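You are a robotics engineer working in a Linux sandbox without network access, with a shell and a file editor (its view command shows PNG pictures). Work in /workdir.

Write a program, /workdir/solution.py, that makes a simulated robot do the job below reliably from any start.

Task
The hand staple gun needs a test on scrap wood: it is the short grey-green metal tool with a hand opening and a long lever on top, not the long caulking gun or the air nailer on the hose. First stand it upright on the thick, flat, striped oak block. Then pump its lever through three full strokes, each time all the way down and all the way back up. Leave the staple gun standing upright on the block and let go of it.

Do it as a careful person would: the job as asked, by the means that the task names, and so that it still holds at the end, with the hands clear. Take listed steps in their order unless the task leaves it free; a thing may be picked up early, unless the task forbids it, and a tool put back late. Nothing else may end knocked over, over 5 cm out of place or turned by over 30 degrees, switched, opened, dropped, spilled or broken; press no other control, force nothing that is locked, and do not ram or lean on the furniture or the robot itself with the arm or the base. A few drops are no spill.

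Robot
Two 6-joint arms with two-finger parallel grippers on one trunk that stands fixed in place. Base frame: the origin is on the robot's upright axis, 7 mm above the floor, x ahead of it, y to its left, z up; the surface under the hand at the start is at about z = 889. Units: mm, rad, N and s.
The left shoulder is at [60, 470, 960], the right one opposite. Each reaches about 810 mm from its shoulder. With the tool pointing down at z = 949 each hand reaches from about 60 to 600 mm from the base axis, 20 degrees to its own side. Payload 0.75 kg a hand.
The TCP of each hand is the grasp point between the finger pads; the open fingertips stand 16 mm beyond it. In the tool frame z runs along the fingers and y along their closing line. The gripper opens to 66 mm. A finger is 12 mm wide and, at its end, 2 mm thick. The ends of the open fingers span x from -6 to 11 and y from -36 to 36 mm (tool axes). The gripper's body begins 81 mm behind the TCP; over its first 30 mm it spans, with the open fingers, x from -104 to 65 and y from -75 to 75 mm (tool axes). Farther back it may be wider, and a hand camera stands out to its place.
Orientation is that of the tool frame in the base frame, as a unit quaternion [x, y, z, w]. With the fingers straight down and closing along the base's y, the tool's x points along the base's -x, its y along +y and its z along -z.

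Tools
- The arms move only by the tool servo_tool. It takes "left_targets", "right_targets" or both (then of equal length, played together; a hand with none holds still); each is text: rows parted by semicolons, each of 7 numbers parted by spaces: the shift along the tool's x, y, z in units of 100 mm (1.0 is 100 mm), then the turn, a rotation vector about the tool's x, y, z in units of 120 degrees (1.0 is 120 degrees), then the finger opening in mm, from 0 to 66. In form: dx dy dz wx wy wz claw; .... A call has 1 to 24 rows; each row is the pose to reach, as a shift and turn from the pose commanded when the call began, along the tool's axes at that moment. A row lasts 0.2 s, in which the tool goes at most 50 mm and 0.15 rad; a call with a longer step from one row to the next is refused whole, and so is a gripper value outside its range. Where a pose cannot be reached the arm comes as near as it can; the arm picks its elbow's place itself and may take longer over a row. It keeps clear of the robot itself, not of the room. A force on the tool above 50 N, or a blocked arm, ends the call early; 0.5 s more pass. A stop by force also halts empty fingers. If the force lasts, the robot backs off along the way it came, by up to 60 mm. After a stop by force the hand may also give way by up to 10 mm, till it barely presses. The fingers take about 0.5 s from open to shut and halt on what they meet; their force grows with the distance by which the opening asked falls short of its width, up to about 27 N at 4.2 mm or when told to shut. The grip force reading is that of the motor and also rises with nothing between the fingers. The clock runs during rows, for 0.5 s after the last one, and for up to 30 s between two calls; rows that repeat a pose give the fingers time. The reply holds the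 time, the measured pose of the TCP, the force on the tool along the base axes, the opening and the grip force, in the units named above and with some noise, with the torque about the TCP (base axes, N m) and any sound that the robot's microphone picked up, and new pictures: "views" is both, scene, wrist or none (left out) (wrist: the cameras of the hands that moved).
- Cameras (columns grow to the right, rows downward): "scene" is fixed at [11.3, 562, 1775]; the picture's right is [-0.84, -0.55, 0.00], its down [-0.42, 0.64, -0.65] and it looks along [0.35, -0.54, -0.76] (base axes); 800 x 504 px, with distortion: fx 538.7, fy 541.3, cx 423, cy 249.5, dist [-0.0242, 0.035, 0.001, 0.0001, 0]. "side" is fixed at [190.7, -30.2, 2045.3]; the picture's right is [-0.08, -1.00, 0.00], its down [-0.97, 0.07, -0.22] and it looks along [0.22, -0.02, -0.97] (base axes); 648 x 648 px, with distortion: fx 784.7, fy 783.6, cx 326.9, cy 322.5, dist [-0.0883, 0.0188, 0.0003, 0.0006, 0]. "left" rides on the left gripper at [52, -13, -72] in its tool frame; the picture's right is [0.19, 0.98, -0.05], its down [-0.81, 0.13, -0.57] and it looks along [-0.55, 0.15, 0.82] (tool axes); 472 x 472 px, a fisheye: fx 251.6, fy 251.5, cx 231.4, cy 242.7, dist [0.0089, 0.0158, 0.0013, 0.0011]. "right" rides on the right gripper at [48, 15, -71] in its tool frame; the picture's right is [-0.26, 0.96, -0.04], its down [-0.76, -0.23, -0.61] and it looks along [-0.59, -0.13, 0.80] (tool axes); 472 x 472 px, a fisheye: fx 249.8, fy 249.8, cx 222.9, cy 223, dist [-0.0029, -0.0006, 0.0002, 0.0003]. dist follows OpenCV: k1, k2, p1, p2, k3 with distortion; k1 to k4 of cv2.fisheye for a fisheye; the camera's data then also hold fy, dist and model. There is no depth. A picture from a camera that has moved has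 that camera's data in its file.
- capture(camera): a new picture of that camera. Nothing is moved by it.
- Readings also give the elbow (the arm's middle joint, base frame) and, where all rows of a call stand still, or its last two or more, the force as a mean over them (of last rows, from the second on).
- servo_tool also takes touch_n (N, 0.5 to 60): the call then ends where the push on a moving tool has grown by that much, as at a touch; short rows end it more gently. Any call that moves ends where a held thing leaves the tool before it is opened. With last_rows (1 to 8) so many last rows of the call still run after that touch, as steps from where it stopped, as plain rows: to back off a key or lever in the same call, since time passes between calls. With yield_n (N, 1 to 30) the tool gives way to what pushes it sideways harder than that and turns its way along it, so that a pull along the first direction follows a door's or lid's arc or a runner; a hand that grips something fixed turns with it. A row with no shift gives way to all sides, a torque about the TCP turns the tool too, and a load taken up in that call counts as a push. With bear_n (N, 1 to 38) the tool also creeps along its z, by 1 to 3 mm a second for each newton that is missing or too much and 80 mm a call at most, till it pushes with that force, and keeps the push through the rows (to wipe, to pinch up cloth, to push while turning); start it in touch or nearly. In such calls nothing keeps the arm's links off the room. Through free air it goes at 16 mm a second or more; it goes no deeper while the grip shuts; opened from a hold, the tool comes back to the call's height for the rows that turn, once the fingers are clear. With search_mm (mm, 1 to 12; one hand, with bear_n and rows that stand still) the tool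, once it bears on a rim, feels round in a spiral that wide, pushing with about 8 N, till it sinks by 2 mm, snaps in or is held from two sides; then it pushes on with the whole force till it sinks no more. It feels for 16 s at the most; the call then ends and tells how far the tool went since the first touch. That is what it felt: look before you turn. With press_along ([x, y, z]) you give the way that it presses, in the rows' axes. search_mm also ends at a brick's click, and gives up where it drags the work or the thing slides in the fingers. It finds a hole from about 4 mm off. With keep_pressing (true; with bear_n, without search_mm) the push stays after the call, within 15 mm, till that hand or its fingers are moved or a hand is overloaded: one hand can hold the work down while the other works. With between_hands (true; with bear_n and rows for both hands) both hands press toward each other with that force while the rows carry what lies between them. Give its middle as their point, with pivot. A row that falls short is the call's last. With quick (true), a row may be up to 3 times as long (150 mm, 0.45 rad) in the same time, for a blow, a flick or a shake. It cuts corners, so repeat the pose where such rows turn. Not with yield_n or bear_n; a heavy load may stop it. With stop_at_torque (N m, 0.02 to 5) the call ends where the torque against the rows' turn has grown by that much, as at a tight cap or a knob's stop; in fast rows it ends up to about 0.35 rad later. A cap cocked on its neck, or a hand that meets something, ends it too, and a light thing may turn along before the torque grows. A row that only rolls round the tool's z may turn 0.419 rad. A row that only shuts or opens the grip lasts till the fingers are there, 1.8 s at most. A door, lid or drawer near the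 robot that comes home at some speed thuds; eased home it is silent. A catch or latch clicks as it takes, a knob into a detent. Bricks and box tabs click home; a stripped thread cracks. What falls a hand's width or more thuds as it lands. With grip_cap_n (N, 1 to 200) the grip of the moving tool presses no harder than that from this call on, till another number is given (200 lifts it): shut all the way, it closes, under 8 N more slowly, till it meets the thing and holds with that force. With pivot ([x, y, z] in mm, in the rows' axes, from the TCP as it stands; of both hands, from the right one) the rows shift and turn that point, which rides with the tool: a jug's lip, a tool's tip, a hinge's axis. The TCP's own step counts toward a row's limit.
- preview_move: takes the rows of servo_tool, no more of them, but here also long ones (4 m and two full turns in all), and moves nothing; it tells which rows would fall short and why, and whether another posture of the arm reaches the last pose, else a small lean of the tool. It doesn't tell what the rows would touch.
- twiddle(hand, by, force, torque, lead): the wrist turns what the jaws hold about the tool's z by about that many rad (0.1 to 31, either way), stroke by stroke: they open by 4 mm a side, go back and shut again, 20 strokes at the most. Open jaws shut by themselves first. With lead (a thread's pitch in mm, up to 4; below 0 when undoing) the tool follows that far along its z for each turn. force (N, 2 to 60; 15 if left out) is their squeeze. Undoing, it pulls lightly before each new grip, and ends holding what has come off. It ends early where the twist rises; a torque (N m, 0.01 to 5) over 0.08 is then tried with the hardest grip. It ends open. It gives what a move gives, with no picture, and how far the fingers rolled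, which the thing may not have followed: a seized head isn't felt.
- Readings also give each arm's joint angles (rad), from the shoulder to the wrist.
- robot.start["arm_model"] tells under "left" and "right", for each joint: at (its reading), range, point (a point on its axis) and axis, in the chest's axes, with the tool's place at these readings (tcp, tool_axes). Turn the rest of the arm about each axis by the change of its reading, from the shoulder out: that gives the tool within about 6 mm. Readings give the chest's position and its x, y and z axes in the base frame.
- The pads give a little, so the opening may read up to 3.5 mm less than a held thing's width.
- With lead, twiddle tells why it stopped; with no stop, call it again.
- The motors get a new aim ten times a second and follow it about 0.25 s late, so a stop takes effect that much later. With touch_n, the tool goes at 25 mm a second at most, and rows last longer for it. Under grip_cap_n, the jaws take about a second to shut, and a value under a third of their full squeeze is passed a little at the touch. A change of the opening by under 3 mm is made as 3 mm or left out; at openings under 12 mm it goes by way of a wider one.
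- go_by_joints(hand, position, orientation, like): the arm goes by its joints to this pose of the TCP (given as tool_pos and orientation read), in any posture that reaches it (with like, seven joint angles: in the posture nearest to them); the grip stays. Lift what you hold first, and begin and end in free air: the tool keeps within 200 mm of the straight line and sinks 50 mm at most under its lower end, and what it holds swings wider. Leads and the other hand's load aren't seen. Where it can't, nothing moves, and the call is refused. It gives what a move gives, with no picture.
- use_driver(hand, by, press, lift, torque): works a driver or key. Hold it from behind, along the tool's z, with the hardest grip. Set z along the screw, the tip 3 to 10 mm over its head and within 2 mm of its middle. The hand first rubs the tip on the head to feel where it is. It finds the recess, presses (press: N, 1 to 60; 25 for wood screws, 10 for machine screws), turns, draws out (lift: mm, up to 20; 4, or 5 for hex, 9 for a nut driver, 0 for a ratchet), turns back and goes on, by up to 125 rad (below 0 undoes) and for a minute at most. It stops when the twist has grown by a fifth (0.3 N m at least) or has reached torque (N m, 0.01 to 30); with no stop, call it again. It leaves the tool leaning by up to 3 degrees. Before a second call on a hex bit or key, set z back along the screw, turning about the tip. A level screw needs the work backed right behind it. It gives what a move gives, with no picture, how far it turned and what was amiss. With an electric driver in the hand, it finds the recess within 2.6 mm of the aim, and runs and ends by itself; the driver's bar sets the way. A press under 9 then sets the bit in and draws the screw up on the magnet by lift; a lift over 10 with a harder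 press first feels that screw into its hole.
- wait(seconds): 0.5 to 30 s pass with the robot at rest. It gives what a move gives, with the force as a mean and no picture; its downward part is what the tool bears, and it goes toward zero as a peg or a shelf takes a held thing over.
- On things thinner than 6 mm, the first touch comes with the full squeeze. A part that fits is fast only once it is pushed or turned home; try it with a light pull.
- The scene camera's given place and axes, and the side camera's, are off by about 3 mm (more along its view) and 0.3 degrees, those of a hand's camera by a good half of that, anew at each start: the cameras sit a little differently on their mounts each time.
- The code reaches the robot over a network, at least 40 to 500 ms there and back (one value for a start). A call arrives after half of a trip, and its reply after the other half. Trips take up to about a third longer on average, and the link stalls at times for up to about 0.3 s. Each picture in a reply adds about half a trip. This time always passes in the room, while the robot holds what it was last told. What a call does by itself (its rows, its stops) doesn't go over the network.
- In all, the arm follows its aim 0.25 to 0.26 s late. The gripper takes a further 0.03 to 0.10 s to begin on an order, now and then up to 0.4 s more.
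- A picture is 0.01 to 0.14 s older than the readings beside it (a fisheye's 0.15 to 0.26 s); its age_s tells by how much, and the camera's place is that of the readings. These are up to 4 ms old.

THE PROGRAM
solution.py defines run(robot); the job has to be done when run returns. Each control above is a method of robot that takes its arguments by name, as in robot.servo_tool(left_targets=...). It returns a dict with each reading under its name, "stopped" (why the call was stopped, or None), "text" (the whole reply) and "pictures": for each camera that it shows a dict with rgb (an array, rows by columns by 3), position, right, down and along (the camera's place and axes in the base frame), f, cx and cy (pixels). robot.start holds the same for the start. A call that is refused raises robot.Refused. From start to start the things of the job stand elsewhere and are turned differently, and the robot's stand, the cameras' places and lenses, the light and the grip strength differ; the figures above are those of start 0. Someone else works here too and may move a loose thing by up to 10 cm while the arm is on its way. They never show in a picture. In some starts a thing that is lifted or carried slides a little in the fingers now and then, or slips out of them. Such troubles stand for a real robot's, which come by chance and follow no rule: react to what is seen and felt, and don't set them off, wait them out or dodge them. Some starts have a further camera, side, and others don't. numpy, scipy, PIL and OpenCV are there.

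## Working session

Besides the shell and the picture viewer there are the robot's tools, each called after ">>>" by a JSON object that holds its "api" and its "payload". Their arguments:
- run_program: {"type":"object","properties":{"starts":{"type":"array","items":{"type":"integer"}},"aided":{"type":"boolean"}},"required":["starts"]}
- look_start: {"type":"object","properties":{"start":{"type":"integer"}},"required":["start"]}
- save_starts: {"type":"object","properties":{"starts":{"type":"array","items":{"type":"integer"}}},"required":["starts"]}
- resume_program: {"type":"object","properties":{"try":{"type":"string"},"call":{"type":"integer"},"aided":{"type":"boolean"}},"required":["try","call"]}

Start 0 reads:
time_s: 0.0
left_tool_pos: [300.0, 469.6, 1157.6]
left_orientation: [0.0, 1.0, 0.002, -0.003]
left_wrist_force: [-0.3, 0.4, -0.9]
left_torque: [-0.05, 0.0, 0.01]
left_opening: 66.1
left_grip_force: 0.0
left_joint angles: [0.003, -0.339, 0.0, 1.588, -0.003, 1.899, 0.002]
left_elbow: [17.0, 470.0, 1262.9]
right_tool_pos: [299.8, -469.7, 1157.9]
right_orientation: [0.002, 1.0, 0.001, -0.003]
right_wrist_force: [-0.2, -0.1, -1.0]
right_torque: [-0.02, 0.01, 0.03]
right_opening: 66.1
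right_grip_force: 0.1
right_joint angles: [0.0, -0.339, 0.0, 1.587, 0.002, 1.901, 0.003]
right_elbow: [16.9, -470.0, 1263.0]
chest position: [-0.0, -0.0, 960.1]
chest axes: [[1.0, 0.0, 0.0], [0.0, 1.0, 0.0], [0.0, 0.0, 1.0]]
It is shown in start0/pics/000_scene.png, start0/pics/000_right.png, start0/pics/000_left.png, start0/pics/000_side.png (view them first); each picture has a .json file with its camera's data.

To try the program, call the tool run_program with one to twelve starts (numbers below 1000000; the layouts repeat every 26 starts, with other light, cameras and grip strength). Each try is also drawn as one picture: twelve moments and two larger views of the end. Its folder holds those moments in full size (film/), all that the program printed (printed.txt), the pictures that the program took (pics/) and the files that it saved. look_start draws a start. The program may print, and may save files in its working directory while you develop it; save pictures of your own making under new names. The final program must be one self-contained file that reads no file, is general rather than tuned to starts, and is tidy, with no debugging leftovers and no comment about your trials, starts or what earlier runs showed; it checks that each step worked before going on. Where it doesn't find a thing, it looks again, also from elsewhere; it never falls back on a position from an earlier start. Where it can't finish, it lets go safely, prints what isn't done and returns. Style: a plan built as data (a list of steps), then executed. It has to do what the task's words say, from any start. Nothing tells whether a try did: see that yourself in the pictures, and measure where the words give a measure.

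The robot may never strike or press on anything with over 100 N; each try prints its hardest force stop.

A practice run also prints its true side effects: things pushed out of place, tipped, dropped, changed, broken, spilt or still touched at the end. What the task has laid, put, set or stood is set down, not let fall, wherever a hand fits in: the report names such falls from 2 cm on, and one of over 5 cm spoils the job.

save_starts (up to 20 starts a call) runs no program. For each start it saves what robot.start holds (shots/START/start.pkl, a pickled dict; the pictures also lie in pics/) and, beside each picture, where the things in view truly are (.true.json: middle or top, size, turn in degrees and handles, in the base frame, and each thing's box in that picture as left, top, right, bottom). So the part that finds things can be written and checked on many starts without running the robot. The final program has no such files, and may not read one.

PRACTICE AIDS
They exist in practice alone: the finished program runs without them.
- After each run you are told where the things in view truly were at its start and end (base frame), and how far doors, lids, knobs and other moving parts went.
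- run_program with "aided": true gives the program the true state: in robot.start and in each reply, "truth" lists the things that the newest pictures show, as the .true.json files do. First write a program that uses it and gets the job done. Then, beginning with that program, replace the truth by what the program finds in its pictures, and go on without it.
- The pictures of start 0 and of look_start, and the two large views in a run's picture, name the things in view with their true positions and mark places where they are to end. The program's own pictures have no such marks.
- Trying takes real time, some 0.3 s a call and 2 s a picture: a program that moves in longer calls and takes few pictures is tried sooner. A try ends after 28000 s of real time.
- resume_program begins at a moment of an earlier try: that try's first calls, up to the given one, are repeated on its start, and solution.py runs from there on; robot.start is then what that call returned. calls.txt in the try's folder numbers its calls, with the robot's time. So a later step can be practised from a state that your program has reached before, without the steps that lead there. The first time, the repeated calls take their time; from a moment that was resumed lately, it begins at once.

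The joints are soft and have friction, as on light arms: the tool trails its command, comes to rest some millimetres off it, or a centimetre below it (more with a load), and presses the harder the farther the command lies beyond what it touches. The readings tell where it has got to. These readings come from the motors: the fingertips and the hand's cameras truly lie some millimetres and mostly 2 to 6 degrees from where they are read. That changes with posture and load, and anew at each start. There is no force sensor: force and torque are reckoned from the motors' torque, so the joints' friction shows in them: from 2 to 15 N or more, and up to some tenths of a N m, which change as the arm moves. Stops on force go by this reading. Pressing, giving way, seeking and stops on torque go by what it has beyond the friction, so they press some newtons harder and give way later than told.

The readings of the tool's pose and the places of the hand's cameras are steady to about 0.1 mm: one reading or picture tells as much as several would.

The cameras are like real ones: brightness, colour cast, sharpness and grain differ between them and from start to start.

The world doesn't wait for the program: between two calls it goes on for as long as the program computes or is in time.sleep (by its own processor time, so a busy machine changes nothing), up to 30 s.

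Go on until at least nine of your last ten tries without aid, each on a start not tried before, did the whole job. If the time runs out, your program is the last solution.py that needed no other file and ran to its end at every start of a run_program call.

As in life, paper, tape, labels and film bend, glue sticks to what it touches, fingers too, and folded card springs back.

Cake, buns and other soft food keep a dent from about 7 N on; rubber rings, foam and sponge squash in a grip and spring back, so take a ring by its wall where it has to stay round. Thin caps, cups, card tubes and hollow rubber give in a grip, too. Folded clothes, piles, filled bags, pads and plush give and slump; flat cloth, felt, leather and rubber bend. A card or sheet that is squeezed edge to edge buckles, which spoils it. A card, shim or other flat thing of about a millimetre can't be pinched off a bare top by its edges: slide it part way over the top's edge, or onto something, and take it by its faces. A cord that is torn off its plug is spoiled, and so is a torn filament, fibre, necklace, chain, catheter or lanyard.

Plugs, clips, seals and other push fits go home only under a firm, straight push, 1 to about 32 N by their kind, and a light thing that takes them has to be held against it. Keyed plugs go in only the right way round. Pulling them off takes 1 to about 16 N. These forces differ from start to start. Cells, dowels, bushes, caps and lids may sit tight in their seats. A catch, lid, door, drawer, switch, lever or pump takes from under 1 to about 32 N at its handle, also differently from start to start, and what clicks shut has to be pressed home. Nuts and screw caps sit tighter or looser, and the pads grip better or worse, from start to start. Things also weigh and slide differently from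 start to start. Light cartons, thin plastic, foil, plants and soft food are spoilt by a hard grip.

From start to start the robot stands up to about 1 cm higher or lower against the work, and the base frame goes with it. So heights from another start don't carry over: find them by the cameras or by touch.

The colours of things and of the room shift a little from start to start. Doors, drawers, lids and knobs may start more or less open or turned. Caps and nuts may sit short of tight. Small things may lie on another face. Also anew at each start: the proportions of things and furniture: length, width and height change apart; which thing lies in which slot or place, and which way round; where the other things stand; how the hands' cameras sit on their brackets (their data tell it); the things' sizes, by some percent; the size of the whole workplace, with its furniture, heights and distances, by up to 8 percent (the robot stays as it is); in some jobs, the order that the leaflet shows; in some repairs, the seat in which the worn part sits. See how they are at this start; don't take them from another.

```bash
cd /workdir && ls -laR . | head -50 && for f in start0/pics/*.json; do echo $f; cat $f; echo; done; nproc; free -g; python3 -c "import sys; print(sys.version)"; pip list 2>/dev/null
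```

```text
.:
total 16
drwxr-xr-x  4 agent agent 4096 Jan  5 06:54 .
drwxr-xr-x 22 root  root  4096 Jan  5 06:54 ..
drwxr-xr-x  2 agent agent 4096 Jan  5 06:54 pics
drwxr-xr-x  3 agent agent 4096 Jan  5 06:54 start0

./pics:
total 8
drwxr-xr-x 2 agent agent 4096 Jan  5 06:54 .
drwxr-xr-x 4 agent agent 4096 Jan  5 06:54 ..

./start0:
total 12
drwxr-xr-x 3 agent agent 4096 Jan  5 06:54 .
drwxr-xr-x 4 agent agent 4096 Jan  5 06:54 ..
drwxr-xr-x 2 agent agent 4096 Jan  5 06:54 pics

./start0/pics:
total 1664
drwxr-xr-x 2 agent agent   4096 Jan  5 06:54 .
drwxr-xr-x 3 agent agent   4096 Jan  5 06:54 ..
-rw-r--r-- 1 agent agent    270 Jan  1  1970 000_left.json
-rw-r--r-- 1 agent agent 343003 Jan  1  1970 000_left.png
-rw-r--r-- 1 agent agent    270 Jan  1  1970 000_right.json
-rw-r--r-- 1 agent agent 269791 Jan  1  1970 000_right.png
-rw-r--r-- 1 agent agent    272 Jan  1  1970 000_scene.json
-rw-r--r-- 1 agent agent 558696 Jan  1  1970 000_scene.png
-rw-r--r-- 1 agent agent    274 Jan  1  1970 000_side.json
-rw-r--r-- 1 agent agent 500511 Jan  1  1970 000_side.png
start0/pics/000_left.json
{"position": [248.6, 455.8, 1229.0], "right": [-0.1862, 0.9811, 0.0528], "down": [0.8149, 0.1241, 0.5663], "along": [0.549, 0.1485, -0.8225], "f": 251.6, "cx": 231.4, "cy": 242.7, "fy": 251.5, "dist": [0.0089, 0.0158, 0.0013, 0.0011], "model": "fisheye", "age_s": 0.214}
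start0/pics/000_right.json
{"position": [252.3, -454.9, 1226.9], "right": [0.2681, 0.9626, 0.0407], "down": [0.7638, -0.238, 0.6], "along": [0.5872, -0.1297, -0.799], "f": 249.8, "cx": 222.9, "cy": 223.0, "fy": 249.8, "dist": [-0.0029, -0.0006, 0.0002, 0.0003], "model": "fisheye", "age_s": 0.233}
start0/pics/000_scene.json
{"position": [11.3, 562.0, 1775.0], "right": [-0.8381, -0.5455, 0.0], "down": [-0.4158, 0.6387, -0.6474], "along": [0.3532, -0.5426, -0.7621], "f": 538.7, "cx": 423.0, "cy": 249.5, "fy": 541.3, "dist": [-0.0242, 0.035, 0.001, 0.0001, 0], "model": "radial", "age_s": 0.075}
start0/pics/000_side.json
{"position": [190.7, -30.2, 2045.3], "right": [-0.0756, -0.9971, 0.0], "down": [-0.9716, 0.0737, -0.2248], "along": [0.2242, -0.017, -0.9744], "f": 784.7, "cx": 326.9, "cy": 322.5, "fy": 783.6, "dist": [-0.0883, 0.0188, 0.0003, 0.0006, 0], "model": "radial", "age_s": 0.074}
2
               total        used        free      shared  buff/cache   available
Mem:               3           0           3           0           0           3
Swap:              0           0           0
3.13.15 (main, Aug  5 2026, 12:25:43) [GCC 15.3.0]
```

View /workdir/start0/pics/000_scene.png

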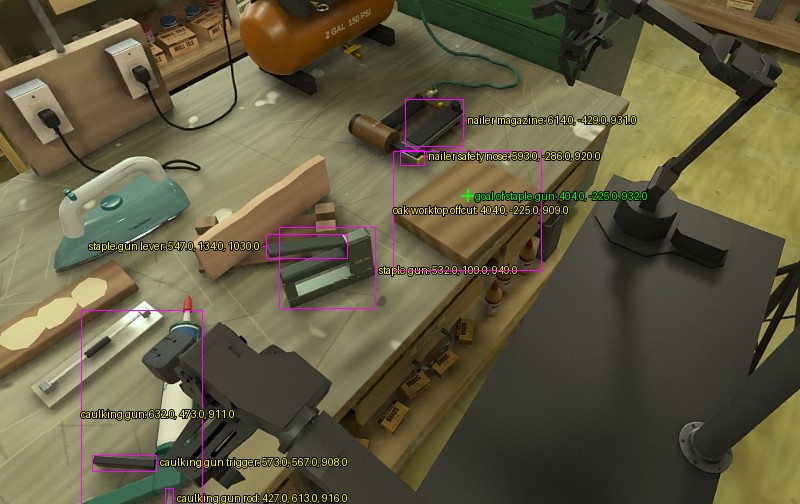

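View /workdir/start0/pics/000_side.png

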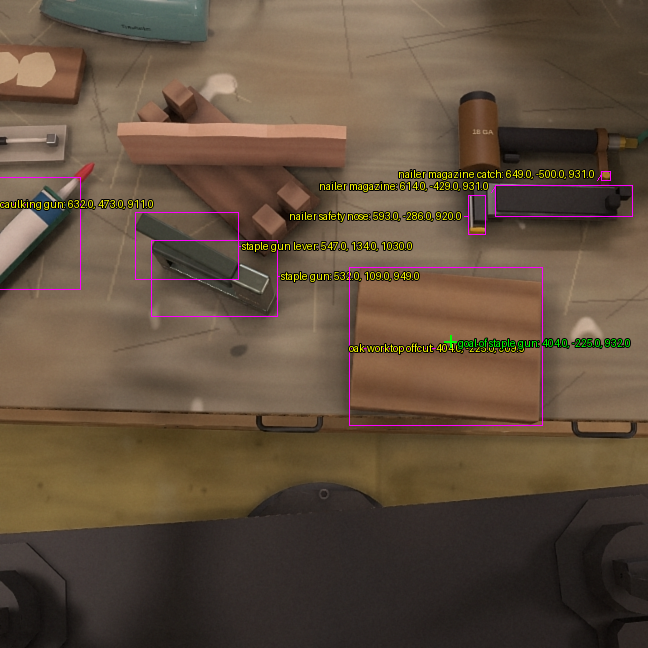

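View /workdir/start0/pics/000_left.png

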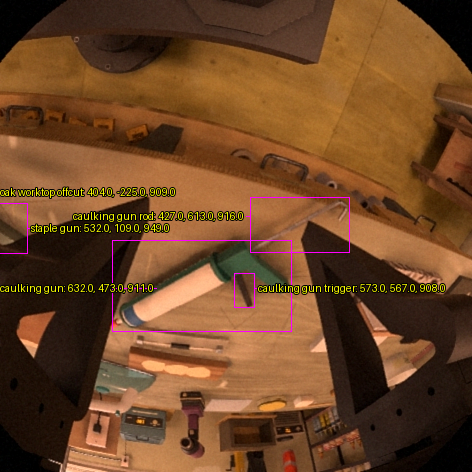

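View /workdir/start0/pics/000_right.png

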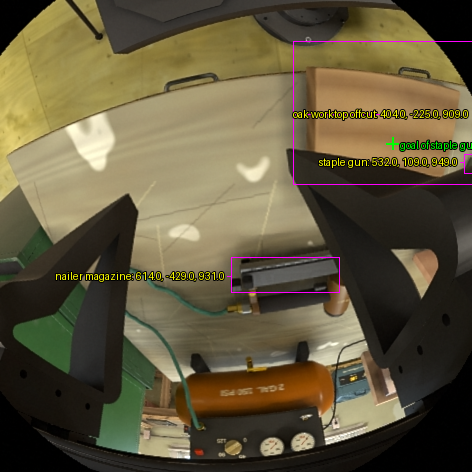

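>>> {"api": "save_starts", "payload": {"starts": [0,1,2,3,4,5,6,7,8,9,10,11,12,13,14,15,16,17,18,19]}}

```text
shots/0: start.pkl, pics/000_scene.true.json, pics/000_right.true.json, pics/000_left.true.json, pics/000_side.true.json
shots/1: start.pkl, pics/000_scene.true.json, pics/000_right.true.json, pics/000_left.true.json, pics/000_side.true.json
shots/2: start.pkl, pics/000_scene.true.json, pics/000_right.true.json, pics/000_left.true.json, pics/000_side.true.json
shots/3: start.pkl, pics/000_scene.true.json, pics/000_right.true.json, pics/000_left.true.json, pics/000_side.true.json
shots/4: start.pkl, pics/000_scene.true.json, pics/000_right.true.json, pics/000_left.true.json, pics/000_side.true.json
shots/5: start.pkl, pics/000_scene.true.json, pics/000_right.true.json, pics/000_left.true.json, pics/000_side.true.json
shots/6: start.pkl, pics/000_scene.true.json, pics/000_right.true.json, pics/000_left.true.json, pics/000_side.true.json
shots/7: start.pkl, pics/000_scene.true.json, pics/000_right.true.json, pics/000_left.true.json, pics/000_side.true.json
shots/8: start.pkl, pics/000_scene.true.json, pics/000_right.true.json, pics/000_left.true.json, pics/000_side.true.json
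shots/9: start.pkl, pics/000_scene.true.json, pics/000_right.true.json, pics/000_left.true.json, pics/000_side.true.json
shots/10: start.pkl, pics/000_scene.true.json, pics/000_right.true.json, pics/000_left.true.json, pics/000_side.true.json
shots/11: start.pkl, pics/000_scene.true.json, pics/000_right.true.json, pics/000_left.true.json, pics/000_side.true.json
shots/12: start.pkl, pics/000_scene.true.json, pics/000_right.true.json, pics/000_left.true.json, pics/000_side.true.json
shots/13: start.pkl, pics/000_scene.true.json, pics/000_right.true.json, pics/000_left.true.json, pics/000_side.true.json
shots/14: start.pkl, pics/000_scene.true.json, pics/000_right.true.json, pics/000_left.true.json, pics/000_side.true.json
shots/15: start.pkl, 
shots/16: start.pkl, pics/000_scene.true.json, pics/000_right.true.json, pics/000_left.true.json, pics/000_side.true.json
shots/17: start.pkl, pics/000_scene.true.json, pics/000_right.true.json, pics/000_left.true.json, pics/000_side.true.json
shots/18: start.pkl, pics/000_scene.true.json, pics/000_right.true.json, pics/000_left.true.json, pics/000_side.true.json
shots/19: start.pkl, pics/000_scene.true.json, pics/000_right.true.json, pics/000_left.true.json, pics/000_side.true.json
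```

```bash
cd /workdir && ls shots shots/0 shots/0/pics; cat shots/0/pics/*scene*.true.json; python3 -c "
import cv2, numpy, scipy, PIL; print(cv2.__version__, numpy.__version__, scipy.__version__, PIL.__version__)"; python3 -c "import sklearn"; python3 -c "import torch"; python3 -c "import matplotlib"; which gcc g++
```

```text
shots:
0
1
10
11
12
13
14
15
16
17
18
19
2
3
4
5
6
7
8
9

shots/0:
pics
start.pkl

shots/0/pics:
000_left.json
000_left.png
000_left.true.json
000_right.json
000_right.png
000_right.true.json
000_scene.json
000_scene.png
000_scene.true.json
000_side.json
000_side.png
000_side.true.json
{"time_s": 0.0, "things": [{"name": "staple gun", "centre": [532.0, 109.0, 949.0], "size": [184.0, 32.0, 121.0], "yaw": -119.0, "tilt": 0, "foot_top_z": [889.0, 1010.0], "handles": [[542.0, 125.0, 970.0]], "box": [279, 227, 375, 308]}, {"name": "oak worktop offcut", "centre": [404.0, -225.0, 909.0], "size": [274.0, 210.0, 40.0], "yaw": 81.0, "tilt": 0, "foot_top_z": [889.0, 929.0], "box": [393, 151, 541, 270]}, {"name": "staple gun lever", "centre": [547.0, 134.0, 1030.0], "handles": [[567.0, 171.0, 1049.0]], "moves": "turns", "axis": [-0.87, 0.49, 0.0], "pivot": [508.0, 66.0, 1004.0], "now": -0.0, "shut_open": [0.0, 24.0], "box": [266, 234, 347, 258]}, {"name": "caulking gun rod", "centre": [427.0, 613.0, 916.0], "moves": "slides", "axis": [0.7, -0.71, 0.0], "now": 0.0, "shut_open": [0.0, 142.0], "box": [165, 488, 173, 519]}, {"name": "caulking gun", "centre": [632.0, 473.0, 911.0], "size": [57.0, 160.0, 368.0], "yaw": 45.0, "tilt": 90, "foot_top_z": [873.0, 949.0], "handles": [[532.0, 606.0, 908.0]], "box": [81, 310, 202, 520]}, {"name": "caulking gun trigger", "centre": [573.0, 567.0, 908.0], "handles": [[600.0, 574.0, 905.0]], "moves": "turns", "axis": [0.08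, 0.08, 0.99], "pivot": [520.0, 540.0, 915.0], "now": -0.0, "shut_open": [0.0, 24.0], "box": [92, 455, 156, 471]}, {"name": "nailer magazine", "centre": [614.0, -429.0, 931.0], "handles": [[619.0, -524.0, 927.0]], "moves": "slides", "axis": [-0.1, -1.0, 0.0], "now": 0.0, "shut_open": [0.0, 116.0], "box": [405, 99, 463, 146]}, {"name": "nailer magazine catch", "centre": [649.0, -500.0, 931.0], "handles": [[649.0, -500.0, 934.0]], "moves": "slides", "axis": [0.0, 0.0, -1.0], "now": -0.0, "shut_open": [0.0, 3.0]}, {"name": "nailer safety nose", "centre": [593.0, -286.0, 920.0], "moves": "slides", "axis": [1.0, -0.1, 0.0], "now": -0.0, "shut_open": [0.0, 8.0], "box": [400, 150, 424, 165]}]}4.12.0 2.3.5 1.16.1 12.3.0Traceback (most recent call last):
  File "<string>", line 1, in <module>
    import sklearn
ModuleNotFoundError: No module named 'sklearn'
Traceback (most recent call last):
  File "<string>", line 1, in <module>
    import torch
ModuleNotFoundError: No module named 'torch'
Traceback (most recent call last):
  File "<string>", line 1, in <module>
    import matplotlib
ModuleNotFoundError: No module named 'matplotlib'
which: no gcc in (/usr/local/sbin:/usr/local/bin:/usr/sbin:/usr/bin:/sbin:/bin)
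which: no g++ in (/usr/local/sbin:/usr/local/bin:/usr/sbin:/usr/bin:/sbin:/bin)
```

>>> {"api": "save_starts", "payload": {"starts": [20,21,22,23,24,25,26,27,28,29,30,31,32,33,34,35,36,37,38,41]}}

```text
shots/20: start.pkl, pics/000_scene.true.json, pics/000_right.true.json, pics/000_left.true.json, pics/000_side.true.json
shots/21: start.pkl, pics/000_scene.true.json, pics/000_right.true.json, pics/000_left.true.json, pics/000_side.true.json
shots/22: start.pkl, pics/000_scene.true.json, pics/000_right.true.json, pics/000_left.true.json, pics/000_side.true.json
shots/23: start.pkl, pics/000_scene.true.json, pics/000_right.true.json, pics/000_left.true.json, pics/000_side.true.json
shots/24: start.pkl, pics/000_scene.true.json, pics/000_right.true.json, pics/000_left.true.json, pics/000_side.true.json
shots/25: start.pkl, pics/000_scene.true.json, pics/000_right.true.json, pics/000_left.true.json, pics/000_side.true.json
shots/26: start.pkl, pics/000_scene.true.json, pics/000_right.true.json, pics/000_left.true.json, pics/000_side.true.json
shots/27: start.pkl, pics/000_scene.true.json, pics/000_right.true.json, pics/000_left.true.json, pics/000_side.true.json
shots/28: start.pkl, pics/000_scene.true.json, pics/000_right.true.json, pics/000_left.true.json, pics/000_side.true.json
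shots/29: start.pkl, pics/000_scene.true.json, pics/000_right.true.json, pics/000_left.true.json, pics/000_side.true.json
shots/30: start.pkl, pics/000_scene.true.json, pics/000_right.true.json, pics/000_left.true.json, pics/000_side.true.json
shots/31: start.pkl, pics/000_scene.true.json, pics/000_right.true.json, pics/000_left.true.json, pics/000_side.true.json
shots/32: start.pkl, pics/000_scene.true.json, pics/000_right.true.json, pics/000_left.true.json, pics/000_side.true.json
shots/33: start.pkl, pics/000_scene.true.json, pics/000_right.true.json, pics/000_left.true.json, pics/000_side.true.json
shots/34: start.pkl, pics/000_scene.true.json, pics/000_right.true.json, pics/000_left.true.json, pics/000_side.true.json
shots/35: start.pkl, pics/000_scene.true.json, pics/000_right.true.json, pics/000_left.true.json, pics/000_side.true.json
shots/36: start.pkl, pics/000_scene.true.json, pics/000_right.true.json, pics/000_left.true.json, pics/000_side.true.json
shots/37: start.pkl, pics/000_scene.true.json, pics/000_right.true.json, pics/000_left.true.json, pics/000_side.true.json
shots/38: start.pkl, pics/000_scene.true.json, pics/000_right.true.json, pics/000_left.true.json, pics/000_side.true.json
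shots/41: start.pkl, 
```

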